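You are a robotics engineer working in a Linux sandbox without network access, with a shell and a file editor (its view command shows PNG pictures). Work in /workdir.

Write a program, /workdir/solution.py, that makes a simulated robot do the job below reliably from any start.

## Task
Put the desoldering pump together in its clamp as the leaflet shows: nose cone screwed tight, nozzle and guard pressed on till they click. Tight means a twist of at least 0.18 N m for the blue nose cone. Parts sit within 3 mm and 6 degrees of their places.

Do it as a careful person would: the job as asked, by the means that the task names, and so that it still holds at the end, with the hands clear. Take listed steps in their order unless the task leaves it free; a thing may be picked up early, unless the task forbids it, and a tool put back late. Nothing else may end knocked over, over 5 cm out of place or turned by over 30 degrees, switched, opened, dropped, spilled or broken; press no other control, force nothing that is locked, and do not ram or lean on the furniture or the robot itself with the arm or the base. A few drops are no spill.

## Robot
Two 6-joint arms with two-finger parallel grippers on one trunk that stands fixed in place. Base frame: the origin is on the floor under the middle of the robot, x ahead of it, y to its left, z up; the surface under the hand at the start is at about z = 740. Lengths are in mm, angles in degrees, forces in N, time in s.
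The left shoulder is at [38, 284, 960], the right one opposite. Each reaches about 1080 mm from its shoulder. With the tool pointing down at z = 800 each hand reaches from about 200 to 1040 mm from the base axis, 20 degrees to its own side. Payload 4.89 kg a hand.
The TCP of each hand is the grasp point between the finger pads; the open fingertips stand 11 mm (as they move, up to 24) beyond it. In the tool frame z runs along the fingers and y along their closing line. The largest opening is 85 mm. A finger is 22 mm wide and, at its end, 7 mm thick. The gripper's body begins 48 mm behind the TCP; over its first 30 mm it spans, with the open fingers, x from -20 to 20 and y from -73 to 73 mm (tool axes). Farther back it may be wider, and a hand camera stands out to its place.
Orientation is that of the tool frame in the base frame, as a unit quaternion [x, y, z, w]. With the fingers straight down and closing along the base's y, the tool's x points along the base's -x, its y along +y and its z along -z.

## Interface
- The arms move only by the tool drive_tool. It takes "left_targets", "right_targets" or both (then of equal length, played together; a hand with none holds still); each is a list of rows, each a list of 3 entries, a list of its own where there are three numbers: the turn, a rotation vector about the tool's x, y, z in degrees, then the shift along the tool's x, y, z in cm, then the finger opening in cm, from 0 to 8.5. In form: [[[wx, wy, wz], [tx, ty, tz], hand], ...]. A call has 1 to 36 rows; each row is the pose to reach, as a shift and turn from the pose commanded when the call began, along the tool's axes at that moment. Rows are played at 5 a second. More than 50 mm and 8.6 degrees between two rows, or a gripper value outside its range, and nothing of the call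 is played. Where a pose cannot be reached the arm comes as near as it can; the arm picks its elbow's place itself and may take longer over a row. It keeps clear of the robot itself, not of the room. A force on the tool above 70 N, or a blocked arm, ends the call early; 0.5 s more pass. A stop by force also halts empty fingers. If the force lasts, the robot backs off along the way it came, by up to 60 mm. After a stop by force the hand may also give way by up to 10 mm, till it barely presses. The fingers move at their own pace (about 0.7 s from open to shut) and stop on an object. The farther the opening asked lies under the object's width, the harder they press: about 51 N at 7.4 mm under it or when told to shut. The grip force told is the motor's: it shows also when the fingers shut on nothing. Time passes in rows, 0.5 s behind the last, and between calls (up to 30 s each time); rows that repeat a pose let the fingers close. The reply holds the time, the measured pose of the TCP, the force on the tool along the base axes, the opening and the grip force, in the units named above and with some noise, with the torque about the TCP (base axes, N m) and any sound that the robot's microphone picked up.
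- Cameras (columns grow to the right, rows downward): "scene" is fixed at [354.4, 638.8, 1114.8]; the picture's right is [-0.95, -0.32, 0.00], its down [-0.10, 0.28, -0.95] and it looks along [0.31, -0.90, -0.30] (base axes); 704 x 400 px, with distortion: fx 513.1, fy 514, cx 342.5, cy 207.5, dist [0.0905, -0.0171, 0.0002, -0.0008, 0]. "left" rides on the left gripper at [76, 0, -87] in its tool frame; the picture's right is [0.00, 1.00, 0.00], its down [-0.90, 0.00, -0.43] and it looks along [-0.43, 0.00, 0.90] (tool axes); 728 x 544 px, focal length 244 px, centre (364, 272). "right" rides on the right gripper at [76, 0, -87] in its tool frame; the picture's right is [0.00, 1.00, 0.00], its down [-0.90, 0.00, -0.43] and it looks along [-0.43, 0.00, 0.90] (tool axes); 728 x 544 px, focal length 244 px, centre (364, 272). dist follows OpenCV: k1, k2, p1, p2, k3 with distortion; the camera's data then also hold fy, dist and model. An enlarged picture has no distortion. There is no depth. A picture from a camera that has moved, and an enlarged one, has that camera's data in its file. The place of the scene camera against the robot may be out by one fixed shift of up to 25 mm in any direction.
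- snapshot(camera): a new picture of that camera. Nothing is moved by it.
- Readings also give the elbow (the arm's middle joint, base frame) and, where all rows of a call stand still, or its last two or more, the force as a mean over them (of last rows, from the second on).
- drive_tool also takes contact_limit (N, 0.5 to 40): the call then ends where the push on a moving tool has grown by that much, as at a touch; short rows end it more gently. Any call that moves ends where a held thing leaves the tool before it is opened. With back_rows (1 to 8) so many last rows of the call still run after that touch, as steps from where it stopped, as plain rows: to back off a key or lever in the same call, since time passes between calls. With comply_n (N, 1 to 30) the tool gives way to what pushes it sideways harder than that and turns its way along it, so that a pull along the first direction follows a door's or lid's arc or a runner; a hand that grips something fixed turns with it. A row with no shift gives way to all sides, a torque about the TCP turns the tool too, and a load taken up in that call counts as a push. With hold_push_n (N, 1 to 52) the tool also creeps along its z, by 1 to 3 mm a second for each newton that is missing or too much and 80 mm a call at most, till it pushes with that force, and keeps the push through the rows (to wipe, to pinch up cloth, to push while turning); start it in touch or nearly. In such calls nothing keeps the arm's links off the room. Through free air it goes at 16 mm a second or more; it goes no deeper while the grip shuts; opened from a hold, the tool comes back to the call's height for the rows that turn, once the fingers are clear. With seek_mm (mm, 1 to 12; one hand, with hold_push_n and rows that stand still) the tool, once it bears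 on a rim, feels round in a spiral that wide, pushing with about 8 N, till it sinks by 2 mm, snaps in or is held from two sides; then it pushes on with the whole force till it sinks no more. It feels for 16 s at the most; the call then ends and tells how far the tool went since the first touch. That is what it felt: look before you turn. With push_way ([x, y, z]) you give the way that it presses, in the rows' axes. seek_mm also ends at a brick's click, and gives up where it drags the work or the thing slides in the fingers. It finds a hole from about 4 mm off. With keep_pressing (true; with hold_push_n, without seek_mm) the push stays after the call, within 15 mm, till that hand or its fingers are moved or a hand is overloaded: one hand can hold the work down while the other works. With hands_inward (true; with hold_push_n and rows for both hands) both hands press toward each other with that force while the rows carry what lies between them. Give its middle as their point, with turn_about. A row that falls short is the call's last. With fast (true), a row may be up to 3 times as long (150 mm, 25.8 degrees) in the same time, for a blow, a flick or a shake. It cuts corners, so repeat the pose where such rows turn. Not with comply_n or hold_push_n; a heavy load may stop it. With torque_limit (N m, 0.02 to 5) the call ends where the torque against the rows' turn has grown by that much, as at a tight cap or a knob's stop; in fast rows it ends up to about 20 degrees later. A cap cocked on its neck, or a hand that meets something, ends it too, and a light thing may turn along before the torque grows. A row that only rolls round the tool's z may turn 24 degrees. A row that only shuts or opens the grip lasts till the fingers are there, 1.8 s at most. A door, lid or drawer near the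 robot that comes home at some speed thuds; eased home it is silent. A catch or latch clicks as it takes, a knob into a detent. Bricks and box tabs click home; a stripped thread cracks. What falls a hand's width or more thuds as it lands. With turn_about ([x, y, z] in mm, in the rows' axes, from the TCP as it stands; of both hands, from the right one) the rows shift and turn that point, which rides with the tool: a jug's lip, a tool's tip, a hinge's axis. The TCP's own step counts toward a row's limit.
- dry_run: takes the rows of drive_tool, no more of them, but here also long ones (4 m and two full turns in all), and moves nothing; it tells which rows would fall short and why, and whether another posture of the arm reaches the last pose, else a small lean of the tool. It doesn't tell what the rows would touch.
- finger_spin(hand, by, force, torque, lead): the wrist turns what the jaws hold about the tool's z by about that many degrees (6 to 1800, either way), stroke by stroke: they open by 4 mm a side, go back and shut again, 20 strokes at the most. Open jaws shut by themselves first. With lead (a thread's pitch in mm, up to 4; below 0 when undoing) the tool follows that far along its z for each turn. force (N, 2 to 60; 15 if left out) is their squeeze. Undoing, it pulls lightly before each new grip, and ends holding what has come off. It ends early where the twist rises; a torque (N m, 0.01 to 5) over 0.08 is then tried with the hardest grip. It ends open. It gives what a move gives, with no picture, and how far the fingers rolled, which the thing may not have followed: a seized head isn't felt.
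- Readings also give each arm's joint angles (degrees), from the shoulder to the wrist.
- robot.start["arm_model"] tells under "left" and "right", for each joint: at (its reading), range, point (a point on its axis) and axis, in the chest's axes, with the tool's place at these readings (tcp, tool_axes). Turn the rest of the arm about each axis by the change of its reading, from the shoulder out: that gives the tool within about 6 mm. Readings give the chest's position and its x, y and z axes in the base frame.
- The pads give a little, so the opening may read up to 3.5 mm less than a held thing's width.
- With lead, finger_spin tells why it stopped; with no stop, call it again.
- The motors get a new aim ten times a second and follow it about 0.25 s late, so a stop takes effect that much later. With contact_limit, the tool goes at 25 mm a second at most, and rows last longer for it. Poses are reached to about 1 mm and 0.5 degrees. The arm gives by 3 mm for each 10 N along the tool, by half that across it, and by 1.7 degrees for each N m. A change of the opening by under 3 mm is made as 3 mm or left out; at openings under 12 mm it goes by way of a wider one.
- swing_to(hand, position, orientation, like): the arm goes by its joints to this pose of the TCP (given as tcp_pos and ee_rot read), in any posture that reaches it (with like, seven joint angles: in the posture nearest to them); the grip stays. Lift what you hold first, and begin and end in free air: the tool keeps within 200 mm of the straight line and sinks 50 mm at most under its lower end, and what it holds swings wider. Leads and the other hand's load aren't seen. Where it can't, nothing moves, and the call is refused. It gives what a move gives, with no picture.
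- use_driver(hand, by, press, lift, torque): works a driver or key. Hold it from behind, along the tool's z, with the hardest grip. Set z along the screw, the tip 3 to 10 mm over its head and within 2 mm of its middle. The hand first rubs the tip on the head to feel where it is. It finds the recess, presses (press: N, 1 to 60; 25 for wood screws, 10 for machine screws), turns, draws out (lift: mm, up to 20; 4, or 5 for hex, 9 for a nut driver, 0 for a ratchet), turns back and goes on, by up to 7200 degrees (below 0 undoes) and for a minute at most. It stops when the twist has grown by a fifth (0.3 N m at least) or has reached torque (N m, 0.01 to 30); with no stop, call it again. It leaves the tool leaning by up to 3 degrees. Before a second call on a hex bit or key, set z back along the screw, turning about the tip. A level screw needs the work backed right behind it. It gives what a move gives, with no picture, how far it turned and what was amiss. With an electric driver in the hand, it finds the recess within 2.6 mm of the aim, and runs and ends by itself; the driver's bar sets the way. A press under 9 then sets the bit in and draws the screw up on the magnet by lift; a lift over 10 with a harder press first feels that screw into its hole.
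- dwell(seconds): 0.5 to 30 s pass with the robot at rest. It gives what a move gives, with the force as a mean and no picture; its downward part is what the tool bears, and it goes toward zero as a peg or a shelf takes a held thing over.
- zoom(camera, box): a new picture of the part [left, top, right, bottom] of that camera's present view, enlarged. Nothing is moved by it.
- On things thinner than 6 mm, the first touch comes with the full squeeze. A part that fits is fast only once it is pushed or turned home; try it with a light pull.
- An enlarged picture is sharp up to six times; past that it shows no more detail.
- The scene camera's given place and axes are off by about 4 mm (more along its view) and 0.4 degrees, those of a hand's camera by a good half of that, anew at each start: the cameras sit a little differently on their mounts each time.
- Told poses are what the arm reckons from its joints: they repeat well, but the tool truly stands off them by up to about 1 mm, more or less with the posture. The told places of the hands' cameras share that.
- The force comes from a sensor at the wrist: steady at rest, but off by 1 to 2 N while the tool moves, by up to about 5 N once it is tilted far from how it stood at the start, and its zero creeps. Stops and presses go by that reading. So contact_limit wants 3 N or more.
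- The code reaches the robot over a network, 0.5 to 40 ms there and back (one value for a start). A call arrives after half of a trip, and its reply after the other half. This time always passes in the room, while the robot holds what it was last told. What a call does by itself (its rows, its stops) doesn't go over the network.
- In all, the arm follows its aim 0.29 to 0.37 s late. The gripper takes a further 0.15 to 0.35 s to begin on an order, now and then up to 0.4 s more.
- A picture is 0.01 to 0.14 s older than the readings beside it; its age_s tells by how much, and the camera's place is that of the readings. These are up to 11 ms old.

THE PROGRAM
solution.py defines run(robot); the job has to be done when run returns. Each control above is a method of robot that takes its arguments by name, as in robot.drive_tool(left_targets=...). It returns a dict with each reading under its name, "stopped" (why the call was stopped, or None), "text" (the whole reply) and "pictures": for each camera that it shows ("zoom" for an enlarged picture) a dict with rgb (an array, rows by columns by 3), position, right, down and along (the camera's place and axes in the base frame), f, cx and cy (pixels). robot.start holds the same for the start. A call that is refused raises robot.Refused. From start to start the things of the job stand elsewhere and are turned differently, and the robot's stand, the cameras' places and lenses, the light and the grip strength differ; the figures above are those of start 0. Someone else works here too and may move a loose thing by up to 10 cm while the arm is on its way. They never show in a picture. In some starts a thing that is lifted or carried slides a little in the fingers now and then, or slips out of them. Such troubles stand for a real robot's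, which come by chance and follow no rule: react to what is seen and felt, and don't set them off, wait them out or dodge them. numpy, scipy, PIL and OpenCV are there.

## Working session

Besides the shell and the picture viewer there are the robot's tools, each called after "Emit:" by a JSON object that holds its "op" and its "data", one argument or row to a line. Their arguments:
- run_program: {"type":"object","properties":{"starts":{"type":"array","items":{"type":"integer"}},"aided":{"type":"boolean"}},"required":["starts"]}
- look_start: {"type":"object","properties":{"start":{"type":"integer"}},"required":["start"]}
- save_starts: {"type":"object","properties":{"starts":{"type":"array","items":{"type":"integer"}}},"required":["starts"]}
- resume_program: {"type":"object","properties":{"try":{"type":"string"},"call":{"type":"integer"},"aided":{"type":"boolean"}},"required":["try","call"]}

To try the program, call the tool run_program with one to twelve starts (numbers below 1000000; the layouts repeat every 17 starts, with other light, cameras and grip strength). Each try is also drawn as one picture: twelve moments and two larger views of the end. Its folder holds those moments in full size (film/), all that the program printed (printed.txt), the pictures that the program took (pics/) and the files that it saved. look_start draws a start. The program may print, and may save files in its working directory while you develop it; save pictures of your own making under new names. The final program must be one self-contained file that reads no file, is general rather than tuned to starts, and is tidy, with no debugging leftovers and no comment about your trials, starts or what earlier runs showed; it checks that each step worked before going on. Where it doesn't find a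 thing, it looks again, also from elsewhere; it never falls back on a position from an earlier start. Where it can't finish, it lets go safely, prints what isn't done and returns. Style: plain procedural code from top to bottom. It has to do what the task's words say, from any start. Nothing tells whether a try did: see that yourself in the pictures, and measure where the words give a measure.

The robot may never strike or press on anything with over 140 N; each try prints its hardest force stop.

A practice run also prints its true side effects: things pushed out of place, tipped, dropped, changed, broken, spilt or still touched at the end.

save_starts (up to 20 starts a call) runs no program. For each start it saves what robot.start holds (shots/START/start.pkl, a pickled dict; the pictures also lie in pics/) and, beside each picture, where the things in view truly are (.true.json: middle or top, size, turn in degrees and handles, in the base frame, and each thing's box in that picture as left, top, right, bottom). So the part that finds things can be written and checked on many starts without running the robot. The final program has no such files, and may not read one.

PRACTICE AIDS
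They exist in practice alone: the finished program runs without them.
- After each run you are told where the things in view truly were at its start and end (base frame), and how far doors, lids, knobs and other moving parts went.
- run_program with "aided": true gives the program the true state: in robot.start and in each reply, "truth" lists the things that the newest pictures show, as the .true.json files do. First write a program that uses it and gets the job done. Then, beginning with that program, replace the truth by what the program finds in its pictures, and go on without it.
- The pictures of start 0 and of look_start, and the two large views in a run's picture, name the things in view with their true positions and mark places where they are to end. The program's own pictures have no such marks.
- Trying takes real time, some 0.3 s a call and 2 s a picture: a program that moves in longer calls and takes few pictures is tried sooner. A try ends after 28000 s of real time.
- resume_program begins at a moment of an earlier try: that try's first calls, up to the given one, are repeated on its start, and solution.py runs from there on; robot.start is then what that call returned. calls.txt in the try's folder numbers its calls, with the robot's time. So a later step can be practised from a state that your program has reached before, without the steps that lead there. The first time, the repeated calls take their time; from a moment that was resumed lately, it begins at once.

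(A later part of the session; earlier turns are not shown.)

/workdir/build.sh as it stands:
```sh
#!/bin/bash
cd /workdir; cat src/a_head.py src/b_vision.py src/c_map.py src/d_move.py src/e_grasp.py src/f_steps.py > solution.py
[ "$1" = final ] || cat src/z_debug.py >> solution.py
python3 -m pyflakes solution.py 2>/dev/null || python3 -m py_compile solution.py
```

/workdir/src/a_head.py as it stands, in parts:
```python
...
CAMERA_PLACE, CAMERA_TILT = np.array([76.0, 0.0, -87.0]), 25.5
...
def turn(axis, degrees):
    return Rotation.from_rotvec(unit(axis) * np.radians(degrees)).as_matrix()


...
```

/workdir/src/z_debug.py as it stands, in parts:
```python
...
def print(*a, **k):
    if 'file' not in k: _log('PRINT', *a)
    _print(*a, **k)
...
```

```bash
cd /workdir && cat src/c_map.py src/d_move.py
```

```text
# ---------------------------------------------------------------- the table as a whole

def map_points(height, step=1):
    x, y = np.meshgrid(np.arange(0, MAP_SIZE[0], step), np.arange(0, MAP_SIZE[1], step), indexing="ij")
    return np.dstack([x + MAP_CORNER[0], y + MAP_CORNER[1], np.full(x.shape, height)])


def cells(points):
    index = np.clip(points[..., :2] - MAP_CORNER + 0.5, 0, np.subtract(MAP_SIZE, 1)).astype(int)
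    return index[..., 0], index[..., 1]


def rectangle(centre, yaw, size):
    """The cells of a map that a rectangle covers."""
    corners = np.array([(-1, -1), (-1, 1), (1, 1), (1, -1)]) * size / 2 @ turn(UP, yaw)[:2, :2].T + centre
    return cv2.fillPoly(np.zeros(MAP_SIZE, np.uint8), [np.column_stack(cells(corners)[::-1]).astype(np.int32)], 1) > 0


def circle(centre, radius):
    row, column = cells(centre)
    return cv2.circle(np.zeros(MAP_SIZE, np.uint8), (int(column), int(row)), radius, 1, -1) > 0


def mean_tint(views, colour, points):
    """A colour's share at the points, as a mean over the views that show them."""
    total, count = 0.0, 0.01
    for view in views:
        pixels = project(view, points)
        seen = in_picture(view, pixels)
        total, count = total + seen * sample(tint(view, colour), pixels), count + seen
    return (total / count).astype(np.float32)


def spot_barrel(views):
    """Where a blue column stands on a dark foot with bare table round it: the score and the column's rim."""
    places = map_points(CLAMP_TOP, 4)
    column = np.mean([mean_tint(views, "blue", places + UP * height) for height in (75, 90, 105, 120)], 0)
    foot, around = [cv2.filter2D(mean_tint(views, colour, places), -1, ring / ring.sum())
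                    for colour, ring in (("black", disc(24) * 1.0), ("wood", disc(46) - np.pad(disc(38), 4) * 1.0))]
    scores = cv2.GaussianBlur(column, (0, 0), 2) * foot * around
    best = np.unravel_index(scores.argmax(), scores.shape)
    return scores[best], places[best] + UP * (RIM - CLAMP_TOP)


def fit_rectangle(field, size, centre, reach):
    """Fit a rectangle round a bright patch of a map: the score, its centre and its turn."""
    along = np.linspace(-0.9, 0.9, 19)
    border = np.vstack([np.column_stack([along, 0 * along + side])[:, ::flip] for side in (-1, 1) for flip in (-1, 1)])
    inward = -border * (abs(border) == 1)
    border, yaw = border * size / 2, 0.0
    for reach, span, band in ((reach, 90, 5), (3, 4, 2)):
        steps = np.linspace(-reach, reach, 13)
        shifts = centre - MAP_CORNER + np.stack(np.meshgrid(steps, steps), -1).reshape(-1, 1, 2)
        smooth, tries = cv2.GaussianBlur(field, (0, 0), band / 1.5).T.copy(), []
        for trial in yaw + np.linspace(-span, span, 49):
            within, without = [sample(smooth, shifts + (border + side * inward) @ turn(UP, trial)[:2, :2].T)
                               for side in (band, -band)]
            scores = (within - without).mean(1)
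            tries.append((scores.max(), shifts[scores.argmax(), 0] + MAP_CORNER, trial))
        score, centre, yaw = max(tries, key=lambda entry: entry[0])
    return score, centre, yaw


def make_board(kind, centre, yaw):
    """A board with its holders, each under the name of the part that it carries."""
    places = [np.r_[centre, BOARD_TOP] + turn(UP, yaw) @ [x, y, 0] for _, x, y, _, _ in HOLDERS[kind]]
    return {"kind": kind, "centre": centre, "yaw": yaw,
            "holders": {part: (shape, place, UP) for (shape, _, _, part, _), place in zip(HOLDERS[kind], places)},
            "rests": {part: place + UP * height for (_, _, _, part, height), place in zip(HOLDERS[kind], places)}}


def board_evidence(views, board, earlier):
    """What speaks for a reading of a board: its socket's edge, parts on their holders, and where it lay before."""
    socket, edges = next(iter(board["holders"].values())), [0.0]
    shifts = np.array(list(itertools.product(range(-2, 3), repeat=2)))[:, None]
    for view in views:
        points, pixels, outward, _ = outline(view, socket, ())
        bore = np.linalg.norm((points - socket[1])[:, :2], axis=1) < SHAPES[socket[0]]["radius"] - 1
        if len(points) > 80:
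            image = np.dstack([view["light"], tint(view, "board")])
            within, without = [sample(image, shifts + pixels + side * outward) for side in (-1.5, 1.5)]
            steps = np.minimum(abs(within - without)[..., 0], 0.2) * within[..., 1] * np.maximum(without[..., 1], bore)
            edges.append(steps.mean(1).max())
    parts = sum(mean_tint(views, COLOURS[part], skin((part, place, UP))[::7]).mean()
                for part, place in board["rests"].items() if part != "spring")
    memory = sum(np.cos(np.radians(old["yaw"] - board["yaw"])) for old in earlier
                 if old["kind"] == board["kind"] and np.linalg.norm(old["centre"] - board["centre"]) < 130)
    return 10 * max(edges) + parts + memory


def find_boards(views, earlier):
    """The boards in the views. One that has not moved keeps its earlier, closer measurements."""
    field, readings = mean_tint(views, "board", map_points(BOARD_TOP)), []
    for _ in HOLDERS:
        share = cv2.blur(field, (141, 141))
        start = np.unravel_index(share.argmax(), share.shape) + MAP_CORNER
        score, centre, yaw = fit_rectangle(field, BOARD_SIZE, start, 18)
        field[rectangle(centre, yaw, np.add(BOARD_SIZE, 8))] = 0
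        if score > 0.25:
            boards = [make_board(kind, centre, way) for kind in range(len(HOLDERS)) for way in (yaw, yaw + 180)]
            readings.append([(board_evidence(views, board, earlier), board) for board in boards])
    choices = [choice for choice in itertools.product(*readings)
               if len({board["kind"] for _, board in choice}) == len(choice)]
    best = max(choices, key=lambda choice: sum(evidence for evidence, _ in choice))
    return [next((old for old in earlier if np.linalg.norm(old["centre"] - board["centre"]) < 4
                  and angle(level(old["yaw"]), level(board["yaw"])) < 3), board) for _, board in best]


def solid(mask, closing, opening):
    """A mask with its gaps filled and its specks removed."""
    closed = cv2.morphologyEx(mask.astype(np.uint8), cv2.MORPH_CLOSE, closing)
    return cv2.morphologyEx(closed, cv2.MORPH_OPEN, opening) > 0


def map_ground(views, rim, boards):
    """The heights of table, boards, clamp, cloth and leaflet, and the cells where bare table was seen."""
    points = map_points(TABLE, 3)
    wood, cloth, other = [np.zeros(points.shape[:2], bool) for _ in range(3)]
    for view in views:
        pixels = project(view, points)
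        seen = in_picture(view, pixels) & ~hidden(view, points.reshape(-1, 3), ()).reshape(wood.shape)
        wooden = sample(tint(view, "wood"), pixels) > 0.5
        wood |= seen & wooden
        seen &= sample(barrel_mask(view, rim, 30), pixels) == 0
        cloth |= seen & (sample(tint(view, "cloth"), pixels) > 0.5)
        other |= seen & ~wooden
    _, centre, yaw = fit_rectangle(1 - mean_tint(views, "wood", map_points(CLAMP_TOP)), CLAMP_SIZE, rim[:2], 3)
    clamp = rectangle(centre, yaw, np.add(CLAMP_SIZE, 3))
    other &= ~rectangle(centre, yaw, np.add(CLAMP_SIZE, 30))[::3, ::3]
    cloth = solid(solid(cloth & ~wood, disc(5), disc(15)), disc(25), disc(21))
    paper = solid(other & ~cloth, disc(5), np.ones((5, 31), np.uint8))
    paper = solid(paper, np.ones((1, 61), np.uint8), disc(1))
    slope = np.minimum(1.5 * 3 * np.maximum.accumulate(paper, 0).cumsum(0), 270)
    clutter = np.maximum(slope, 100 * cv2.dilate(cloth.astype(np.uint8), disc(7))).astype(np.float32)
    ground = TABLE + cv2.resize(cv2.dilate(clutter, disc(7)), None, fx=3, fy=3)[:MAP_SIZE[0], :MAP_SIZE[1]]
    raised = [(rectangle(board["centre"], board["yaw"], np.add(BOARD_SIZE, 4)), BOARD_TOP) for board in boards]
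    for area, top in raised + [(clamp, CLAMP_TOP)] + [(circle(rim, radius), top) for radius, top in CLAMP_COLUMNS]:
        ground[area] = np.maximum(ground[area], top)
    return ground, np.kron(wood, np.ones((3, 3), bool))[:MAP_SIZE[0], :MAP_SIZE[1]] & (ground == TABLE)


def barrel_mask(view, rim, radius):
    ends = np.round(project(view, np.array([rim + UP * 40, rim - UP * 135]))).astype(int).tolist()
    width = min(1000, int(2 * radius * pixels_per_mm(view, rim)) + 1)
    return cv2.line(np.zeros(view["light"].shape, np.uint8), *ends, 1, width)


def resting_guesses(name, point, sight, floor):
    """A part in each way it may rest on a floor, with its middle on a line of sight."""
    shape, guesses = SHAPES[name], []
    for axis in resting_axes(name):
        height = floor + (shape["high"] / 2 if axis[2] else shape["radius"])
        guesses.append(centred(name, point + sight * (height - point[2]) / sight[2], axis))
    return guesses


def spot_part(views, name, rim):
    """Patches of a part's colour and size, the most likely one first. Each comes as a list of guesses."""
    shape, patches = SHAPES[name], []
    least, most = sorted([np.pi * shape["radius"] ** 2, 2 * shape["radius"] * shape["high"]])
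    for view in views:
        strength = tint(view, COLOURS[name], view["at"] + view["axes"][2] * 400)
        mask = (strength > (0.25 if name == "spring" else 0.6)) & (barrel_mask(view, rim, 17) == 0)
        _, labels, stats, centres = cv2.connectedComponentsWithStats(mask.astype(np.uint8))
        for label in np.flatnonzero(stats[:, cv2.CC_STAT_AREA] > 15)[1:]:
            sight = ray(view, centres[label])
            place = view["at"] + sight * (BOARD_TOP - view["at"][2]) / min(sight[2], -0.1)
            area = stats[label, cv2.CC_STAT_AREA] / pixels_per_mm(view, place) ** 2
            if 0.15 * least < area < 2.5 * most and sight[2] < -0.3 and not hidden(view, place[None], ())[0]:
                patch = (labels == label).astype(np.uint8)
                around = cv2.dilate(patch, disc(25)) > cv2.dilate(patch, disc(9))
                ground = max(tint(view, "wood")[around].mean(), 0.7 * (np.linalg.norm((place - rim)[:2]) < 75))
                patches.append((min(1, area / (0.6 * least)) * (0.2 + ground) * strength[patch > 0].mean(), view, place, sight))
    spots = []
    for likelihood, view, place, sight in sorted(patches, key=lambda entry: -entry[0])[:6]:
        guesses = resting_guesses(name, place, sight, BOARD_TOP)
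        score = max(slide([view], guess, (), (8, 8, 0))[0] for guess in guesses[:2] + guesses[2::2])
        spots.append((likelihood * score, guesses))
    return [guesses for _, guesses in sorted(spots, key=lambda entry: -entry[0])]

# ---------------------------------------------------------------- moving

def hand_pose(world, hand):
    reply = world["reply"]
    return np.array(reply[hand + "_tcp_pos"], float), Rotation.from_quat(reply[hand + "_ee_rot"]).as_matrix()


def between(start, goal, share):
    twist = Rotation.from_matrix(start[1].T @ goal[1]).as_rotvec()
    return start[0] + share * (goal[0] - start[0]), start[1] @ Rotation.from_rotvec(share * twist).as_matrix()


def turn_between(first, second):
    return np.degrees(Rotation.from_matrix(first.T @ second).magnitude())


def shifted(pose, shift):
    return pose[0] + shift, pose[1]


def backed_off(pose, distance):
    return shifted(pose, -distance * pose[1][:, 2])


def drive(world, hand, poses, **options):
    """Play a list of poses on one hand, with the opening last asked of it. Tells whether the move ran through."""
    for first in range(0, len(poses), 36):
        position, rotation = world["aim"][hand]
        batch = poses[first:first + 36]
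        rows = [[Rotation.from_matrix(rotation.T @ axes).as_rotvec(degrees=True).tolist(),
                 (rotation.T @ (place - position) / 10).tolist(), world["opening"][hand] / 10] for place, axes in batch]
        world["reply"] = world["robot"].drive_tool(**{hand + "_targets": rows}, **options)
        reached = hand_pose(world, hand)
        # Every move lands a little off its aim, so the reckoned aim follows the readings only in part.
        arrived = np.linalg.norm(reached[0] - batch[-1][0]) < 1.5 and turn_between(reached[1], batch[-1][1]) < 1.2
        world["aim"][hand] = between(batch[-1], reached, 0.3) if arrived and not world["reply"]["stopped"] else reached
        if world["reply"]["stopped"]:
            return False
    return True


def move(world, hand, goal, step=30.0, **options):
    """Move along a straight line, and stand still for one more row."""
    start = world["aim"][hand]
    count = int(max(np.linalg.norm(goal[0] - start[0]) / step, turn_between(start[1], goal[1]) / 7)) + 1
    return drive(world, hand, [between(start, goal, min(1, (k + 1) / count)) for k in range(count + 1)], **options)


def set_fingers(world, hand, opening):
    if opening != world["opening"][hand]:
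        world["opening"][hand] = float(opening)
        drive(world, hand, [world["aim"][hand]] * 3)


def gripping(world, hand):
    reply = world["reply"]
    return reply[hand + "_gripper_force"] > 4 and reply[hand + "_opening"] > world["opening"][hand] + 0.5


def stack(world):
    """The barrel and what has been fitted to it, as far as it shows."""
    fitted = [(name, world["rim"] + offset, UP) for name, offset in world["fitted"].items() if name != "spring"]
    return [("barrel", world["rim"], UP)] + fitted


def surroundings(world, name=None):
    """All turned things on the table but the named part."""
    holders = [holder for board in world["boards"] for holder in board["holders"].values()]
    return holders + [part for other, part in world["parts"].items() if other != name]


def height_map(world, things):
    heights = world["ground"].copy()
    for thing in things:
        points = skin(thing)
        np.maximum.at(heights, cells(points), points[:, 2])
    return heights


def hand_hull(hand, pose, opening, spacing):
    """Points on a hand and on its wrist."""
    ball = unit(box_points([((-1, -1, -1), (1, 1, 1))], spacing / 40)) * HOUSING_RADIUS
    housings = solve_arm(hand, pose)[2][:, None] + ball
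    return np.vstack([pose[0] + hand_points(round(opening), spacing) @ pose[1].T, housings.reshape(-1, 3)])


def headroom(world, hand, pose, heights):
    """How far a hand, and what it holds, would be above the heights."""
    points = hand_hull(hand, pose, world["reply"][hand + "_opening"], 14)
    if world["held"][hand]:
        points = np.vstack([points, skin(from_tool(pose, world["held"][hand]))[::20]])
    return (points[:, 2] - heights[cells(points)]).min()


def elbow_room(world, hand, pose):
    """How far a hand would be from the other one."""
    other = OTHER[hand]
    return cdist(hand_hull(hand, pose, WIDE_OPEN, 30), hand_hull(other, hand_pose(world, other), WIDE_OPEN, 30)).min()


def sweep(hand, start, goal):
    """Poses from one pose to another: the TCP goes straight and the tool turns as the joints would turn it."""
    first, last = solve_arm(hand, start)[0], solve_arm(hand, goal)[0]
    turns = [tool_rotation(hand, joints) for joints in np.linspace(first, last, 13)]
    turning = 12 * max(turn_between(*pair) for pair in zip(turns, turns[1:]))
    count = int(max(np.linalg.norm(goal[0] - start[0]) / 35, turning / 7.5)) + 1
    return [(start[0] + share * (goal[0] - start[0]), tool_rotation(hand, first + share * (last - first)))
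            for share in np.arange(1, count + 1) / count]


def travel(world, hand, goal):
    """Go to a pose: directly if the way is clear, else up, across and down again."""
    heights = cv2.dilate(height_map(world, surroundings(world) + stack(world)), disc(17))
    start = world["aim"][hand]
    room = min(25, elbow_room(world, hand, start) - 1)
    for cruise in (0, 880, 920, 960, 1000, 1040, 1080, 1130):
        first, last = [within_reach(hand, shifted(end, UP * (cruise - end[0][2])), end[0]) if cruise > end[0][2] else end
                       for end in (start, goal)]
        across = sweep(hand, first, last)
        poses = (sweep(hand, start, first) if first is not start else []) + across
        poses += sweep(hand, last, goal) if last is not goal else []
        if (all(headroom(world, hand, pose, heights) > 8 for pose in [first] + across)
                and all(reachable(hand, pose, 2) and elbow_room(world, hand, pose) > room for pose in poses)):
            if not drive(world, hand, poses + [goal]):
                raise Setback(f"the {hand} hand was stopped on its way: {world['reply']['stopped']}")
            if np.linalg.norm(hand_pose(world, hand)[0] - goal[0]) > 8:
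                raise Setback(f"the {hand} hand fell short of its goal")
            return
    raise Setback(f"no clear way for the {hand} hand")


def park(world, hand):
    place = np.array([520.0, world["rim"][1] + 390 * SIDE[hand], 1070.0])
    if np.linalg.norm(hand_pose(world, hand)[0] - place) > 60:
        travel(world, hand, (place, DOWN_TOOL))


# ---------------------------------------------------------------- looking

def look(world, hand, point, size):
    """An enlarged picture from a hand's camera, centred on a point and about size high there."""
    position, rotation = hand_pose(world, hand)
    x, y, z = turn([0, 1, 0], CAMERA_TILT) @ (rotation.T @ (point - position) - CAMERA_PLACE)
    half = np.clip(FOCAL_LENGTH * size / 2 / max(z, 1), 45.5, 270) * PICTURE_HALF / PICTURE_HALF[1]
    centre = np.clip(PICTURE_HALF + FOCAL_LENGTH * np.array([y, -x]) / max(z, 1), half, 2 * PICTURE_HALF - half)
    box = np.r_[centre - half, centre + half].astype(int).tolist()
    picture = world["robot"].zoom(camera=hand, box=box)["pictures"]["zoom"]
    if hand not in world["white"]:
        pixels = picture["rgb"].reshape(-1, 3).astype(float)
        warm = pixels[pixels[:, 0] >= np.minimum(pixels[:, 2], np.median(pixels[:, 0]))]
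        world["white"][hand] = np.median(warm[warm.sum(1) >= np.median(warm.sum(1))], 0)
    hands = [(*hand_pose(world, each), world["reply"][each + "_opening"]) for each in SIDE]
    return make_view(picture, world["white"][hand], world["fix"][hand], hands)


def facing(point, yaw, pitch, distance):
    """The pose in which a hand's camera looks straight at a point."""
    rotation = pointing(yaw, pitch)
    sight = rotation @ turn([0, 1, 0], -CAMERA_TILT)[:, 2]
    return point - distance * sight - rotation @ CAMERA_PLACE, rotation


def camera_place(pose):
    return pose[0] + pose[1] @ CAMERA_PLACE


def viewpoint(world, hand, points, blockers, pitch, distance, other_eye):
    """A free pose from which a hand sees the points well, and from another side than another eye does."""
    heights = cv2.dilate(height_map(world, surroundings(world) + stack(world)), disc(17))
    other, target, choices = OTHER[hand], points.mean(0), []
    hands = [(*hand_pose(world, other), world["reply"][other + "_opening"])]
    for yaw, further in itertools.product(range(-120, 121, 15), (0, 60)):
        pose = within_reach(hand, facing(target, yaw, pitch, distance + further), target)
        if reachable(hand, pose) and headroom(world, hand, pose, heights) > 25 and elbow_room(world, hand, pose) > 35:
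            sight = unit(camera_place(pose) - target)
            line = target + np.arange(40, 250, 10)[:, None] * sight
            seen = (~hidden({"at": camera_place(pose), "hands": hands}, points, blockers)).mean()
            seen *= (line[:, 2] > world["ground"][cells(line)]).all()
            apart = 0 if other_eye is None else np.linalg.norm(np.cross(sight, unit(other_eye - target)))
            effort = abs(yaw + 50 * SIDE[hand]) / 500 + further / 400 + np.linalg.norm(pose[0] - hand_pose(world, hand)[0]) / 4000
            choices.append((1.5 * seen + 1.5 * apart - effort, pose))
    if not choices:
        raise Setback(f"the {hand} hand has no place to look from")
    return max(choices, key=lambda entry: entry[0])[1]


def overview(world, centre):
    """A picture from each hand of the table round a place."""
    targets = {hand: np.array([centre[0], centre[1] + 160 * SIDE[hand], TABLE]) for hand in SIDE}
    poses = {hand: within_reach(hand, (targets[hand] + [20, 0, 320], DOWN_TOOL), targets[hand]) for hand in SIDE}
    for hand in sorted(SIDE, key=lambda hand: -elbow_room(world, hand, poses[hand])):
        world["opening"][hand] = world["opening"][hand] if world["held"][hand] else WIDE_OPEN
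        travel(world, hand, poses[hand])
    return [look(world, hand, targets[hand], 470) for hand in SIDE]


def outlooks(centre):
    """Places round a centre from which to look for something that is not where it should be."""
    shifts = [(0, 0), (-190, 0), (-60, 230), (-60, -230), (130, 0), (-220, 260), (-220, -260)]
    return [np.clip(centre[:2] + shift, (400, -300), (880, 300)) for shift in shifts]


def survey(world):
    """Find the barrel, map the table round it, and forget the parts that are no longer where they were."""
    for centre in outlooks(world["rim"]):
        views = overview(world, centre)
        score, rim = spot_barrel(views)
        if score > 0.2:
            break
    else:
        raise Setback("the barrel is not to be seen")
    if np.linalg.norm(rim[:2] - centre) > 70:
        views = overview(world, outlooks(rim)[0])
        rim = spot_barrel(views)[1]
    rim = slide(views, ("barrel", rim, UP), (), (12, 12, 0))[1][1]
    if np.linalg.norm(rim - world["rim"]) > 5:
        world["rim"] = rim
    world["views"], world["boards"] = views, find_boards(views, world["boards"])
    world["ground"], world["bare"] = map_ground(views, world["rim"], world["boards"])
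    for name, part in list(world["parts"].items()):
        showing = [view for view in views if in_picture(view, project(view, middle(part)))]
        scores = [slide([view], part, surroundings(world, name), (4, 4, 0))[0] for view in showing]
        if scores and max(scores) < 0.3 and name != "spring":
            del world["parts"][name]


def calibrate(world, hand):
    """Find a hand camera's error from pictures of the barrel, taken from several sides."""
    side, rim, views = SIDE[hand], world["rim"], []
    park(world, OTHER[hand])
    poses = [(rim + shift, pointing(yaw)) for shift, yaw in
             (((-40, 60 * side, 130), 0), ((0, 0, 60), 80 * side), ((50, 50 * side, 50), 0), ((-10, 0, 60), 0),
              ((0, 0, 60), -80 * side))]
    poses += [backed_off((rim, pointing(yaw, 45)), 70) for yaw in (-55 * side, 10 * side)]
    for pose in poses:
        travel(world, hand, within_reach(hand, pose, rim))
        views.append(look(world, hand, rim - UP * 8, 70))
        if slide(views[-1:], ("barrel", rim, UP), (), 10)[0] < 0.3:
            raise Setback("the barrel is not where it was")
    fix, rim = fit_camera(views, rim)
    if sorted(support([view], ("barrel", rim, UP), ()) for view in views)[1] < 0.35:
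        raise Setback(f"the {hand} camera's pictures of the barrel do not agree")
    world["fix"][hand], world["rim"] = world["fix"][hand] + fix, np.r_[rim[:2], RIM]


def settled(world, part):
    """A part as it rests on its holder or on the ground, and whether either is near enough to bear it."""
    name, at, axis = part
    if min(angle(axis, UP), angle(axis, -UP)) < 6:
        part = name, at, axis = centred(name, middle(part), UP * np.sign(axis[2]))
    for board in world["boards"]:
        if name in board["rests"] and axis[2] == 1 and np.linalg.norm((at - board["rests"][name]) * [1, 1, 0.8]) < 7:
            return (name, np.r_[at[:2], board["rests"][name][2]], axis), True
    points = skin(part)
    gap = (points[:, 2] - cv2.erode(world["ground"], disc(5))[cells(points)]).min()
    return ((name, at - UP * gap, axis), True) if abs(gap) < 6 else (part, False)


def inspect(world, name, guesses):
    """Look at a part from two sides and note how it lies. Tells whether it is there."""
    target = np.mean([middle(guess) for guess in guesses], 0)
    hand = "left" if target[1] > world["rim"][1] else "right"
    blockers, views = surroundings(world, name) + stack(world), []
    park(world, OTHER[hand])
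    for _ in range(2):
        other_eye = views[0]["at"] if views else None
        travel(world, hand, viewpoint(world, hand, skin(guesses[0])[::60], blockers, 10, 350, other_eye))
        views.append(look(world, hand, target, 150 if name == "spring" else 100))
    part, share = best_fit(views, guesses, blockers, (15, 15, 12), 15)
    if share > 0.38:
        world["parts"][name] = settled(world, part)[0]
    return share > 0.38


def find_part(world, name, widely):
    """Seek a part in the latest survey and, if asked, from other places too. Tells whether it was found."""
    on_peg = [[(name, board["rests"][name], UP)] for board in world["boards"] if name == "spring" and name in board["rests"]]
    if any(inspect(world, name, guesses) for guesses in on_peg):
        return True
    tried = []
    for centre in [None] + (outlooks(world["rim"])[1:] if widely else []):
        views = world["views"] if centre is None else overview(world, centre)
        for guesses in spot_part(views, name, world["rim"])[:3 if widely else 1]:
            if all(np.linalg.norm(guesses[-1][1] - place) > 15 for place in tried):
                tried.append(guesses[-1][1])
                if inspect(world, name, guesses):
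                    return True
    return False
```

```bash
cd /workdir && cat src/e_grasp.py
```

```text
# ---------------------------------------------------------------- picking up and putting down

def holds_along(zone, width, rotation, floor):
    """Places of the TCP (in a part's own axes) at which the pads hold a line of points, and how well they do."""
    across, deep = np.meshgrid(np.arange(-12, 12.1, 1.5), (1.1, 2.3, 3.6, 5.2, 7, 9, 12, 16))
    centres = np.column_stack([across.ravel(), 0 * across.ravel(), tip_depth(width) - deep.ravel()])
    places = zone.mean(0) - centres @ rotation.T
    local = (zone - places[:, None]) @ rotation
    within = np.minimum(PAD_HALF_WIDTH - abs(local[..., 0]), tip_depth(width) - local[..., 2])
    quality = np.minimum(ramp(within, 0, 3.5).sum(1) / min(len(zone), 28), 1) - abs(centres[:, 0]) / 150
    fingers = places[:, None] + finger_points(width) @ rotation.T
    fouls = ((fingers[..., 2] < floor) & (np.hypot(fingers[..., 0], fingers[..., 1]) < 28)).any(1)
    usable = (quality > 0.25) & ~fouls
    return places[usable], quality[usable]


@functools.lru_cache(maxsize=None)
def holds(name, to_fit):
    """Ways to hold a part: the tool's axes and TCP places in the part's own axes, the width held, and their costs.

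    To fit it, the fingers must stay clear of the barrel. Just to lay it elsewhere, any hold will do.
    """
    part, high = PARTS[name], SHAPES[name]["high"]
    zone, width = (part["zone"], part["width"])
    if not to_fit and name in ("spring", "piston"):
        zone, width = {"spring": ((35, 58), width), "piston": ((18, 30), 24.2)}[name]
    line, families = np.arange(zone[0] + 0.25, zone[1], 0.5)[:, None] * UP, []
    for pitch in (0, 8, 16, 30, 45, 60, 70, 80, 90, -15, -30, -45, -60, -75, -90) if to_fit else range(-165, 181, 15):
        places, quality = holds_along(line, width, pointing(0, pitch), part["floor"] if to_fit else -np.inf)
        families.append((pointing(0, pitch), places, width, abs(pitch) / 60 * to_fit + 3 * (1 - quality)))
    if not to_fit and high < 60:
        by_ends = np.array([[0.0, 0, 1], [1, 0, 0], [0, 1, 0]])
        end_face = UP * high / 2 + np.linspace(-2, 2, 9)[:, None] * level(0)
        places, quality = holds_along(end_face, high, by_ends, -np.inf)
        families.append((by_ends, places, high, 0.5 + 3 * (1 - quality)))
    return [family for family in families if len(family[1])]


def placed(axes, origin, hold):
    """The hand's pose for a hold, when the part has these axes and this origin."""
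    return origin + axes @ hold[0], axes @ hold[1]


def barrel_turns(world, hand, hold, low, high):
    """Turns about the barrel at which a hold can go from high to low (heights over the rim), each with a cost."""
    heights = cv2.dilate(height_map(world, surroundings(world)), disc(21))
    natural, turns = heading(world["rim"] - shoulder(hand)), {}
    for yaw in range(-180, 180, 6):
        poses = [placed(turn(UP, yaw), world["rim"] + UP * height, hold) for height in (low, high)]
        if all(reachable(hand, pose, 10) for pose in poses):
            points = hand_hull(hand, poses[0], 45, 14)
            if (points[:, 2] - heights[cells(points)]).min() > 10:
                turns[yaw] = abs((yaw - natural + 180) % 360 - 180)
    return turns


def free_spot(world, part):
    """The nearest place to a part with bare table all round it."""
    free = world["bare"] & (height_map(world, surroundings(world, part[0])) == TABLE)
    room = cv2.distanceTransform(free.astype(np.uint8), cv2.DIST_L2, 5)
    places = map_points(TABLE)
    cost = np.linalg.norm(places - middle(part), axis=2) + 10 * np.maximum(0, 60 - room)
    cost += 2 * np.maximum(0, places[..., 0] - 760)
    return places[np.unravel_index(cost.argmin(), cost.shape)]


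def laying_pose(world, hand, name, hold, spot):
    """The pose in which a hold lays its part on the table so that it can be taken well, or None."""
    heights = cv2.dilate(height_map(world, surroundings(world, name) + stack(world)), disc(13))
    away, choices = heading(spot - shoulder(hand)), []
    lying = [(level(away + off), abs(off) / 90) for off in range(-90, 91, 30)]
    for axis, cost in {"seal": [(UP, 0), (-UP, 0)], "gasket": [(UP, 0), (-UP, 0)]}.get(name, lying):
        part = centred(name, spot, axis)
        origin = part[1] + UP * (TABLE - skin(part)[:, 2].min())
        for spin in range(0, 360, 15):
            pose = placed(frame(axis) @ turn(UP, spin), origin, hold)
            lean = angle(pose[1][:, 2], -UP)
            if lean < 50 and reachable(hand, pose) and reachable(hand, shifted(pose, UP * 50)):
                points = hand_hull(hand, pose, world["opening"][hand], 14)
                if (points[:, 2] - heights[cells(points)]).min() > -1.5:
                    choices.append((cost + lean / 10 + abs(solve_arm(hand, pose)[0][5]) / 180, pose))
    return min(choices, key=lambda entry: entry[0])[1] if choices else None


def grasp_options(world, part, to_fit):
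    """Grasps of a part at which the hand touches nothing else, each as a dict with its cost."""
    name, at, axis = part
    heights = height_map(world, surroundings(world, name) + stack(world))
    sunk, near = cv2.erode(heights, disc(3)), np.dstack([cv2.dilate(heights, disc(size)) for size in (3, 7, 11)])
    wide, options = cv2.dilate(heights, disc(11)), []
    across = unit(np.cross(axis, UP)) if abs(axis[2]) < 0.99 else frame(axis)[:, 1]
    for (rotation, places, width, costs), spin in itertools.product(holds(name, to_fit), range(0, 360, 15)):
        axes = np.column_stack([np.cross(across, axis), across, axis]) @ turn(UP, spin)
        tool, points = axes @ rotation, at + places @ axes.T
        lean = angle(tool[:, 2], -UP)
        hands = [hand for hand in SIDE if lean < 50 and abs(tool[2, 1]) < 0.4
                 and all(reachable(hand, shifted((points[0], tool), shift), 12) for shift in (UP * 45, -45 * tool[:, 2], 0))]
        if not hands:
            continue
        shut = points[:, None] + finger_points(width) @ tool.T
        clear = (shut[..., 2] > sunk[cells(shut)] + 0.6).all(1)
        for gap, gap_cost in ((7, 0), (4, 0.4), (2, 1.2)):
            fingers = points[:, None] + finger_points(width + 2 * gap) @ tool.T
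            margins = (fingers[..., 2:] > near[cells(fingers)] + 0.6).all(1).sum(1) * clear
            totals = costs + np.array([np.inf, 2, 0.6, 0])[margins] + gap_cost + lean / 20 + 3 * abs(tool[2, 1])
            best = totals.argmin()
            for hand in hands if totals[best] < np.inf else ():
                pose = points[best], tool
                hull = hand_hull(hand, pose, width + 2 * gap, 14)
                hull = hull[(hull - pose[0]) @ tool[:, 2] < tip_depth(width) - 38]
                swept = np.vstack([hull - back * tool[:, 2] for back in (0, 15, 30, 45)])
                if (swept[:, 2] > wide[cells(swept)] + 2).all():
                    effort = (abs(solve_arm(hand, pose)[0][5]) / 200 + 0.6 * (SIDE[hand] * (at - world["rim"])[1] < 0)
                              + 0.8 * (np.linalg.norm(hand_pose(world, hand)[0] - pose[0]) > 80
                                       or turn_between(hand_pose(world, hand)[1], tool) > 10))
                    options.append({"cost": totals[best] + effort, "hand": hand, "pose": pose, "to_fit": to_fit,
                                    "hold": (places[best], rotation), "width": width, "opening": width + 2 * gap})
    return sorted(options, key=lambda option: option["cost"])


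def plan_grasp(world, part):
    """The best grasp with which a part can be fitted or, failing that, laid down in a better way."""
    name, failed = part[0], set()
    for option in grasp_options(world, part, True):
        key = option["hand"], option["hold"][1].tobytes()
        if key not in failed:
            if barrel_turns(world, option["hand"], option["hold"], PARTS[name]["aim"], PARTS[name]["entry"] + 22):
                return option
            failed.add(key)
    spot = free_spot(world, part)
    for option in grasp_options(world, part, False)[:40]:
        if laying_pose(world, option["hand"], name, option["hold"], spot):
            return option
    raise Setback(f"there is no room to take hold of the {name}")


def look_closely(world, hand, name):
    """Measure a part, and the holders next to it, from just in front of it."""
    part = world["parts"].pop(name)
    view = look(world, hand, middle(part), 120 if name == "spring" else 85)
    resting = settled(world, part)[1]
    blockers = surroundings(world) + stack(world)
    part, share = best_fit([view], [part], blockers, (6, 6, 0 if resting else 3), 0 if abs(part[2][2]) == 1 else 5)
    if share < 0.33:
        raise Setback(f"the {name} is not where it was")
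    for board in world["boards"]:
        for key, holder in board["holders"].items():
            if holder[0] in COLOURS and 10 < np.linalg.norm((middle(part) - holder[1])[:2]) < 50:
                refit, share = best_fit([view], [holder], [part], (4, 4, 0), 0)
                board["holders"][key] = refit if share > 0.4 else holder
    world["parts"][name] = settled(world, part)[0]


def pick_up(world, name):
    """Take a part off the table. Gives the grasp that was used."""
    grasp = plan_grasp(world, world["parts"][name])
    for _ in range(3):
        hand, ready = grasp["hand"], backed_off(grasp["pose"], 45)
        park(world, OTHER[hand])
        world["opening"][hand] = max(grasp["opening"], 50.0)
        travel(world, hand, ready)
        look_closely(world, hand, name)
        grasp = plan_grasp(world, world["parts"][name])
        if grasp["hand"] == hand and turn_between(ready[1], grasp["pose"][1]) < 20:
            break
    else:
        raise Setback(f"no steady plan for taking the {name}")
    part = world["parts"].pop(name)
    world["opening"][hand] = grasp["opening"]
    move(world, hand, backed_off(grasp["pose"], 35), 5)
    move(world, hand, grasp["pose"], 3, contact_limit=6)
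    if np.linalg.norm(hand_pose(world, hand)[0] - grasp["pose"][0]) < 3.5:
        set_fingers(world, hand, grasp["width"] - (PARTS[name]["squeeze"] if grasp["to_fit"] else 3))
        if gripping(world, hand) and -4 < world["reply"][hand + "_opening"] - grasp["width"] < 2.5:
            world["held"][hand] = into_tool(hand_pose(world, hand), part)
            move(world, hand, shifted(world["aim"][hand], UP * 40), 8)
            return grasp
        set_fingers(world, hand, grasp["opening"])
    move(world, hand, backed_off(grasp["pose"], 45), 10)
    raise Setback(f"the fingers did not get hold of the {name}")


def let_go(world, hand, gap):
    """Open the fingers by a gap on each side and draw the hand back."""
    set_fingers(world, hand, min(WIDE_OPEN, round(world["reply"][hand + "_opening"] + 2 * gap)))
    world["held"][hand] = None
    pose = backed_off(hand_pose(world, hand), 45)
    move(world, hand, within_reach(hand, pose, pose[0]), 8)


def hold_of(held):
    """The hold (TCP and tool axes, in the part's own axes) that goes with a part as it sits in the fingers."""
    _, at, axis = held
    across = np.array([0.0, 1.0, 0.0]) if abs(axis[1]) < 0.7 else np.array([1.0, 0.0, 0.0])
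    across = unit(across - (across @ axis) * axis)
    rotation = np.array([np.cross(across, axis), across, axis])
    return -rotation @ at, rotation


def lay_down(world, hand):
    """Put the held part gently on a free spot of the table."""
    held = world["held"][hand]
    spot = free_spot(world, from_tool(hand_pose(world, hand), held))
    pose = laying_pose(world, hand, held[0], hold_of(held), spot)
    if pose is None:
        pose = spot, hand_pose(world, hand)[1]
        pose = shifted(pose, UP * (TABLE - skin(from_tool(pose, held))[:, 2].min()))
    park(world, OTHER[hand])
    travel(world, hand, shifted(pose, UP * 35))
    move(world, hand, shifted(pose, UP * 8), 5, contact_limit=5)
    move(world, hand, shifted(pose, -UP * 3), 1.2, contact_limit=4)
    let_go(world, hand, 6)
```

```bash
cd /workdir && cat src/f_steps.py src/z_debug.py
```

```text
# ---------------------------------------------------------------- work at the barrel

def watch(world, hand, base_name, focus, part):
    """Pictures of the barrel's top from the working hand and from the other one, and the base piece in them.

    Both views are shifted to agree on the base piece, so that a part is measured against it finely.
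    """
    things, other = stack(world), OTHER[hand]
    base = next(thing for thing in things if thing[0] == base_name)
    blockers = [thing for thing in things if thing is not base] + ([part] if part else [])
    points = np.vstack([thing_points[abs(thing_points[:, 2] - focus[2]) < 30][::50]
                        for thing_points in map(skin, [base] + ([part] if part else []))])
    pose = viewpoint(world, other, points, (), 38, 290, camera_place(hand_pose(world, hand)))
    if np.linalg.norm(pose[0] - hand_pose(world, other)[0]) > 30:
        world["opening"][other] = WIDE_OPEN
        travel(world, other, pose)
    size = 130 if part and part[0] == "spring" else 90
    views = [look(world, each, focus, size) for each in (hand, other)]
    found, share = best_fit(views, [base], blockers, (8, 8, 3 if base_name != "barrel" else 1), 0)
    if share < 0.3:
        raise Setback(f"the {base_name} is not where it was")
    for view in views:
        refine([view], found, blockers, (1, 0.7, 0.5, 0.4, 0.3), 0, camera=(1.5, 1.5, 0, 0, 0, 0))
    world["rim"] = world["rim"] + (found[1] - base[1]) * [1, 1, 0]
    return views, found


def still_there(world, hand, base):
    """Raise a setback if the watching hand no longer sees the barrel in its place."""
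    view = look(world, OTHER[hand], world["rim"] - UP * 20, 90)
    if slide([view], ("barrel", world["rim"], UP), stack(world)[1:], 3)[0] < 0.3:
        raise Setback("the barrel has moved")


def over_barrel(world, hand, centre, height):
    """The nearest pose that stands the held part upright over a centre, at a height over the rim."""
    position, rotation = hand_pose(world, hand)
    _, at, axis = from_tool((position, rotation), world["held"][hand])
    righting = turn(np.cross(axis, UP), angle(axis, UP))
    return np.r_[centre[:2], RIM + height] + righting @ (position - at), righting @ rotation


def held_height(world, hand):
    return from_tool(hand_pose(world, hand), world["held"][hand])[1][2] - RIM


def bring_over(world, hand, name):
    """Hold the part just over the barrel and measure both. Gives the base piece."""
    part = PARTS[name]
    for hover in (18, 10, 10, 10):
        hold = hold_of(world["held"][hand])
        turns = barrel_turns(world, hand, hold, part["aim"], part["entry"] + hover)
        if not turns:
            raise Setback(f"the {name} sits badly in the fingers")
        goal = over_barrel(world, hand, world["rim"], part["entry"] + hover)
        if hover == 18 or not reachable(hand, goal):
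            park(world, OTHER[hand])
            goal = placed(turn(UP, min(turns, key=turns.get)), world["rim"] + UP * (part["entry"] + hover), hold)
            travel(world, hand, goal)
        else:
            move(world, hand, goal, 5)
        if not gripping(world, hand):
            raise Setback(f"the {name} slipped out of the fingers")
        pose = hand_pose(world, hand)
        expected = from_tool(pose, world["held"][hand])
        views, base = watch(world, hand, part["base"], expected[1] + UP * (20 if name == "spring" else 0), expected)
        grip = expected[1] + expected[2] * np.mean(part["zone"])
        swings = [turn(pose[1][:, 1], tilt) for tilt in (0, -5, 5, -12, 12, -22, 22, -35, 35)]
        guesses = [(name, grip + swing @ (expected[1] - grip), swing @ expected[2]) for swing in swings]
        found, share = best_fit(views, guesses, stack(world), 8, 5)
        if share < 0.35:
            raise Setback(f"the {name} is not to be made out in the fingers")
        world["held"][hand] = into_tool(pose, found)
        if np.linalg.norm((found[1] - base[1])[:2]) < 5 and angle(found[2], UP) < 5:
            return base
    raise Setback(f"the {name} does not keep still in the fingers")


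def push(world, hand, force, rows=8):
    """Push straight down with a force. Tells whether a click was heard."""
    pose = world["aim"][hand]
    drive(world, hand, [pose] * rows, hold_push_n=force, push_way=(pose[1].T @ -UP).tolist())
    return bool(world["reply"].get("heard"))


def set_on(world, hand, name):
    """Lower the held part into its place, push it in if it is a snap fit, and let go. Tells whether it clicked."""
    part = PARTS[name]
    base = bring_over(world, hand, name)
    move(world, hand, over_barrel(world, hand, base[1], part["entry"] + 4), 3)
    for height, step in ((max(part["aim"], part["entry"] - 8), 1.2), (part["aim"], 2.5)):
        if held_height(world, hand) > height + 1:
            if not move(world, hand, over_barrel(world, hand, base[1], height), step, contact_limit=4):
                break
    if not gripping(world, hand):
        raise Setback(f"the {name} slipped out of the fingers")
    if held_height(world, hand) > part["caught"]:
        raise Setback(f"the {name} did not go in")
    still_there(world, hand, base)
    clicked = bool(world["reply"].get("heard"))
    for force in (10, 17, 24, 30) if name in ("nozzle", "guard") else ():
        if not clicked and held_height(world, hand) > part["seat"] - 1:
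            clicked = push(world, hand, force)
    let_go(world, hand, 7)
    return clicked


def look_at_seat(world, hand, name):
    """The part as it now sits on the barrel, or None."""
    part = PARTS[name]
    seat = (name, world["rim"] + UP * part["seat"], UP)
    focus = world["rim"] + UP * np.clip(part["seat"] + SHAPES[name]["high"] / 2, 0, 45)
    views, _ = watch(world, hand, "barrel" if name == "seal" else part["base"], focus, None if name == "spring" else seat)
    if name == "spring":
        return seat
    guesses = [(name, world["rim"] + UP * height, UP) for height in np.arange(part["seat"], part["caught"] + 3, 5)]
    found, share = best_fit(views, guesses, stack(world), 4, 4)
    return found if share > 0.35 else None


def from_above(world, holds_by_pitch, low, high, span):
    """The hand, hold and turns with which work from above can be done most upright over a span of turning."""
    for hold in holds_by_pitch:
        for hand in sorted(SIDE, key=lambda hand: np.linalg.norm(hand_pose(world, hand)[0] - world["rim"])):
            turns = barrel_turns(world, hand, hold, low, high)
            if len(turns) > span / 6:
                return hand, hold, turns
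    raise Setback("the barrel is out of reach")


def press(world, name, part, forces):
    """Press a part home with the fingertips. Gives the hand and whether a click was heard."""
    opening, edge = {"seal": (13.0, 9), "nozzle": (0.0, 2), "guard": (0.0, 7)}[name]
    tips = [(-pointing(0, pitch) @ [edge * (pitch > 0), 0, tip_depth(opening)], pointing(0, pitch)) for pitch in (0, 6, 12, 20, 30)]
    top = part[1] + UP * SHAPES[name]["high"]
    hand, hold, turns = from_above(world, tips, PARTS[name]["seat"] + SHAPES[name]["high"], top[2] - RIM + 20, 0)
    pose = placed(turn(UP, min(turns, key=turns.get)), top, hold)
    world["opening"][hand] = opening
    if elbow_room(world, hand, pose) < 40 or turn_between(pose[1], hand_pose(world, hand)[1]) > 30:
        park(world, OTHER[hand])
    travel(world, hand, shifted(pose, UP * 20))
    move(world, hand, shifted(pose, UP * 4), 3)
    move(world, hand, shifted(pose, -UP * 4), 1.2, contact_limit=4)
    clicked = any(push(world, hand, force) for force in forces)
    move(world, hand, shifted(hand_pose(world, hand), UP * 35), 8)
    world["opening"][hand] = 50.0
    move(world, hand, within_reach(hand, shifted(pose, UP * 35), top), 8)
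    return hand, clicked


def screw(world, cone):
    """Run the nose cone down its thread stroke by stroke, then tighten it. Gives the hand and the torque reached."""
    width, grips = PARTS["nose cone"]["width"], []
    for pitch in (0, 6, 12, 20, 30):
        lowest = PARTS["nose cone"]["floor"] + 2 + PAD_HALF_WIDTH * np.sin(np.radians(pitch))
        grips.append((UP * lowest - pointing(0, pitch) @ [0, 0, tip_depth(width)], pointing(0, pitch)))
    hand, hold, turns = from_above(world, grips, -8, 35, 80)
    first = last = min(turns, key=turns.get)
    for _ in range(12):
        first, last = first + 6 * (first + 6 in turns), last - 6 * (last - 6 in turns)
    park(world, OTHER[hand])
    at, push_way = cone[1].copy(), (hold[1].T @ -UP).tolist()
    about = (hold[1].T @ -hold[0]).tolist()

    def stance(yaw):
        return placed(turn(UP, yaw), at, hold)

    def twist(yaws, **options):
        drive(world, hand, [stance(yaw) for yaw in yaws], push_way=push_way, **options)

    world["opening"][hand] = width + 14
    travel(world, hand, shifted(stance(first), UP * 35))
    if not move(world, hand, stance(first), 3, contact_limit=6):
        raise Setback("the fingers met something on the way to the nose cone")
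    turned, seated = 0.0, False
    while not seated and turned < 1700:
        set_fingers(world, hand, width - 4)
        if not gripping(world, hand):
            raise Setback("the fingers did not get hold of the nose cone")
        twist(np.linspace(first, last, 30)[1:], hold_push_n=6, torque_limit=0.12)
        seated = bool(world["reply"]["stopped"])
        set_fingers(world, hand, width + 12)
        stroke = (first - heading(hand_pose(world, hand)[1] @ hold[1].T[:, 0]) + 90) % 360 - 90
        turned += stroke
        at[2] = max(at[2] - THREAD_PITCH * stroke / 360, RIM + PARTS["nose cone"]["seat"])
        back = np.linspace(first - stroke, first, int(abs(stroke) / 7) + 2)
        drive(world, hand, [stance(yaw) for yaw in back] + [stance(first)])
    idle, torque = world["reply"][hand + "_torque"][2], 0.0
    set_fingers(world, hand, width - 8)
    for yaw in np.arange(first - 1.5, first - 60, -1.5):
        position, rotation = placed(turn(UP, yaw), at, hold)
        pose = np.r_[position[:2], world["aim"][hand][0][2]], rotation
        drive(world, hand, [pose] * 4, hold_push_n=12, push_way=push_way)
        torque = world["reply"][hand + "_torque"][2] - idle
        if torque > TIGHTENING_TORQUE:
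            break
    let_go(world, hand, 7)
    return hand, torque


def is_home(world, part):
    off = part[1] - world["rim"] - UP * PARTS[part[0]]["seat"]
    return np.linalg.norm(off[:2]) < 2.5 and abs(off[2]) < 2 and angle(part[2], UP) < 5


def drive_home(world, hand, name, clicked):
    """See how a part sits, press or screw it as far as it needs, and note it as fitted once it is home."""
    secure = clicked or name in ("spring", "piston", "gasket")
    for round_ in range(4):
        part = look_at_seat(world, hand, name)
        if part is None:
            raise Setback(f"the {name} is not on the barrel")
        if is_home(world, part) and secure:
            world["fitted"][name] = part[1] - world["rim"]
            return
        if name == "nose cone":
            hand, torque = screw(world, part)
            secure = torque > TIGHTENING_TORQUE
        elif name in ("seal", "nozzle", "guard"):
            hand, _ = press(world, name, part, (15, 25, 35, 45)[:2 + round_])
            secure = True
    raise Setback(f"the {name} does not go home")


# ---------------------------------------------------------------- the job

def fetch(world, name):
    """Find a part and take it so that it can be fitted, laying it elsewhere first if need be. Gives the hand."""
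    for _ in range(3):
        survey(world)
        for other in PARTS:
            if other not in world["fitted"] and other not in world["parts"]:
                if not find_part(world, other, other == name) and other == name:
                    raise Setback(f"the {name} is not to be found")
        grasp = pick_up(world, name)
        if grasp["to_fit"]:
            return grasp["hand"]
        lay_down(world, grasp["hand"])
    raise Setback(f"the {name} does not come to lie well")


def stand_clear(world):
    """After a setback: note what the fingers have lost, and lift both hands clear."""
    for hand in SIDE:
        if world["held"][hand] and not gripping(world, hand):
            world["held"][hand] = None
        if not world["held"][hand] and gripping(world, hand):
            let_go(world, hand, 7)
        pose = hand_pose(world, hand)
        if world["held"][hand] and np.linalg.norm((pose[0] - world["rim"])[:2]) < 60:
            rise = PARTS[world["held"][hand][0]]["entry"] + 20 - held_height(world, hand)
            move(world, hand, shifted(pose, UP * max(rise, 0)), 8)


def fit_part(world, name):
    hand = next((hand for hand in SIDE if world["held"][hand]), None)
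    if hand:
        survey(world)
    hand = hand or fetch(world, name)
    drive_home(world, hand, name, set_on(world, hand, name))


def prepare(world, hand):
    if hand == "left" or world["stale"]:
        survey(world)
    calibrate(world, hand)


def persist(world, step, subject):
    """Carry a step out, taking it up again after each setback. Tells whether it came to its end."""
    for attempt in range(7):
        try:
            world["stale"] = attempt > 0
            step(world, subject)
            return True
        except (Setback, world["robot"].Refused) as trouble:
            print(f"{subject}: {trouble}")
            stand_clear(world)
    return False


def run(robot):
    world = {"robot": robot, "reply": robot.start, "white": {}, "fix": dict.fromkeys(SIDE, np.zeros(6)),
             "opening": dict.fromkeys(SIDE, WIDE_OPEN), "held": dict.fromkeys(SIDE),
             "rim": np.array([680.0, 0.0, RIM]), "ground": np.full(MAP_SIZE, 1010.0, np.float32),
             "boards": [], "parts": {}, "fitted": {}}
    world["aim"] = {hand: hand_pose(world, hand) for hand in SIDE}
    steps = [(prepare, hand) for hand in SIDE] + [(fit_part, name) for name in PARTS]
    all(persist(world, step, subject) for step, subject in steps)
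    for hand in SIDE:
        if world["held"][hand]:
            persist(world, lay_down, hand)
    for hand in sorted(SIDE, key=lambda hand: -np.linalg.norm(hand_pose(world, hand)[0] - world["rim"])):
        persist(world, park, hand)
    missing = [name for name in PARTS if name not in world["fitted"]]
    print("Not fitted: " + ", ".join(missing) if missing else "The pump is together.")


# ---- debugging wrapper
import sys as _sys, time as _time, pickle as _pickle, traceback as _tb
np.set_printoptions(precision=1, suppress=True, linewidth=200)
_LOG = open('log.txt', 'w'); _D = {'n': 0, 'world': None, 'views': [], 'depth': 0}
def _log(*a):
    w = _D['world']; print('%6.1f' % (w['reply']['t'] if w else 0), ' ' * _D['depth'], *a, file=_LOG, flush=True)
def _s(x):
    if isinstance(x, tuple) and len(x) == 3 and isinstance(x[0], str): return '<%s %s tilt %.1f hd %.0f>' % (x[0], x[1], angle(x[2], UP), heading(x[2]))
    if isinstance(x, dict) and 'cost' in x: return 'grasp(%s cost %.1f fit %s at %s lean %.0f pitch %.0f hold %s open %.0f)' % (x['hand'], x['cost'], x['to_fit'], x['pose'][0], angle(x['pose'][1][:, 2], -UP), np.degrees(np.arctan2(x['hold'][1][0, 2], -x['hold'][1][2, 2])), x['hold'][0], x['opening'])
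    if isinstance(x, dict): return ''
    if isinstance(x, list): return '[%d]' % len(x)
    if isinstance(x, tuple): return '(' + ', '.join(_s(y) for y in x) + ')'
    if isinstance(x, np.ndarray) and x.ndim == 2: return ''
    if isinstance(x, (float, np.floating)): return '%.2f' % x
    return str(x)
def _wrap(name, before=True):
    f = globals()[name]
    def g(*a, **k):
        if before: _log(name, *[_s(x) for x in a]); _D['depth'] += 1
        try: r = f(*a, **k)
        finally: _D['depth'] -= before
        if r is not None or not before: _log('=' if before else name, _s(r))
        return r
    globals()[name] = g
for _n in 'calibrate inspect pick_up lay_down set_on press screw look_at_seat'.split(): _wrap(_n)
for _n in 'plan_grasp spot_barrel fit_camera'.split(): _wrap(_n, False)
_look, _best_fit, _drive, _survey, _run, _persist = look, best_fit, drive, survey, run, persist
def look(world, hand, point, size):
    _D['world'] = world; v = _look(world, hand, point, size); v['n'] = _D['n']; _D['n'] += 1; return v
_make_view = make_view
def make_view(picture, white, fix, hands):
    v = _make_view(picture, white, fix, hands); v['rgb'] = picture['rgb']
    _D['views'].append(({k: (cv2.imencode('.jpg', x, [1, 97])[1] if k == 'rgb' else x) for k, x in picture.items()}, white, fix, hands)); return v
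def best_fit(views, guesses, blockers, reach, tilt):
    th, sup = _best_fit(views, guesses, blockers, reach, tilt)
    _log('fit', [v['n'] for v in views], _s(th), 'mid', middle(th), 'sup %.2f' % sup, 'moved', th[1] - guesses[0][1] if len(guesses) < 10 else '')
    _D.setdefault('fits', []).append(([(v['n'], v['at'], v['axes']) for v in views], guesses, blockers, reach, tilt, th, sup))
    return th, sup
def drive(world, hand, poses, **o):
    _D['world'] = world; ok = _drive(world, hand, poses, **o); r = world['reply']
    if o or not ok or r.get('heard') or len(poses) == 3:
        _log('drive', hand[0], len(poses), r[hand + '_tcp_pos'], 'off', np.array(r[hand + '_tcp_pos']) - poses[-1][0], 'F', r[hand + '_ft_force'], 'Tz', r[hand + '_torque'][2], 'op', r[hand + '_opening'], r[hand + '_gripper_force'], {k: v for k, v in o.items() if k != 'push_way'}, (r['stopped'] or '')[:90], 'HEARD ' + str(r['heard']) if r.get('heard') else '')
    return ok
def survey(world):
    _survey(world); _log('survey rim', world['rim'], 'boards', [(b['kind'], b['centre'], round(b['yaw'])) for b in world['boards']], 'known', list(world['parts']))
_print = print
def print(*a, **k):
    if 'file' not in k: _log('PRINT', *a)
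    _print(*a, **k)
def run(robot):
    t = _time.time()
    try: _run(robot)
    except Exception: _log(_tb.format_exc()); raise
    finally:
        _log('real %.0f s, cpu %.0f s, %d pictures' % (_time.time() - t, _time.process_time(), _D['n']))
        _pickle.dump((_D['views'], _D.get('fits'), {k: v for k, v in _D['world'].items() if k not in ('robot', 'reply', 'views')}), open('dbg.pkl', 'wb'))
```

```bash
cd /workdir && grep -n "CAM_AXES" k0.py | head -5; python3 - <<'E'
import numpy as np
exec(open('src/a_head.py').read())
print(turn([0,1,0],-CAMERA_TILT)[:,2], 'should be [-0.43,0,0.9]')
print(turn([0,1,0],CAMERA_TILT)@np.array([-0.43,0,0.9]))
print(turn([0,1,0],CAMERA_TILT)@np.array([-0.9,0,-0.43]), 'down -> should be -x')
E
./build.sh
```

```text
61:CAM_AXES=np.array([[0,1,0],[-np.cos(a_),0,-np.sin(a_)],[-np.sin(a_),0,np.cos(a_)]])
63:    p,R=pose(h); d=CAM_AXES@(R.T@(np.array(P,float)-p)-CAM_AT)
[-0.4305111   0.          0.90258528] should be [-0.43,0,0.9]
[-6.51685143e-04  0.00000000e+00  9.97446528e-01]
[-9.97446528e-01  0.00000000e+00 -6.51685143e-04] down -> should be -x
```

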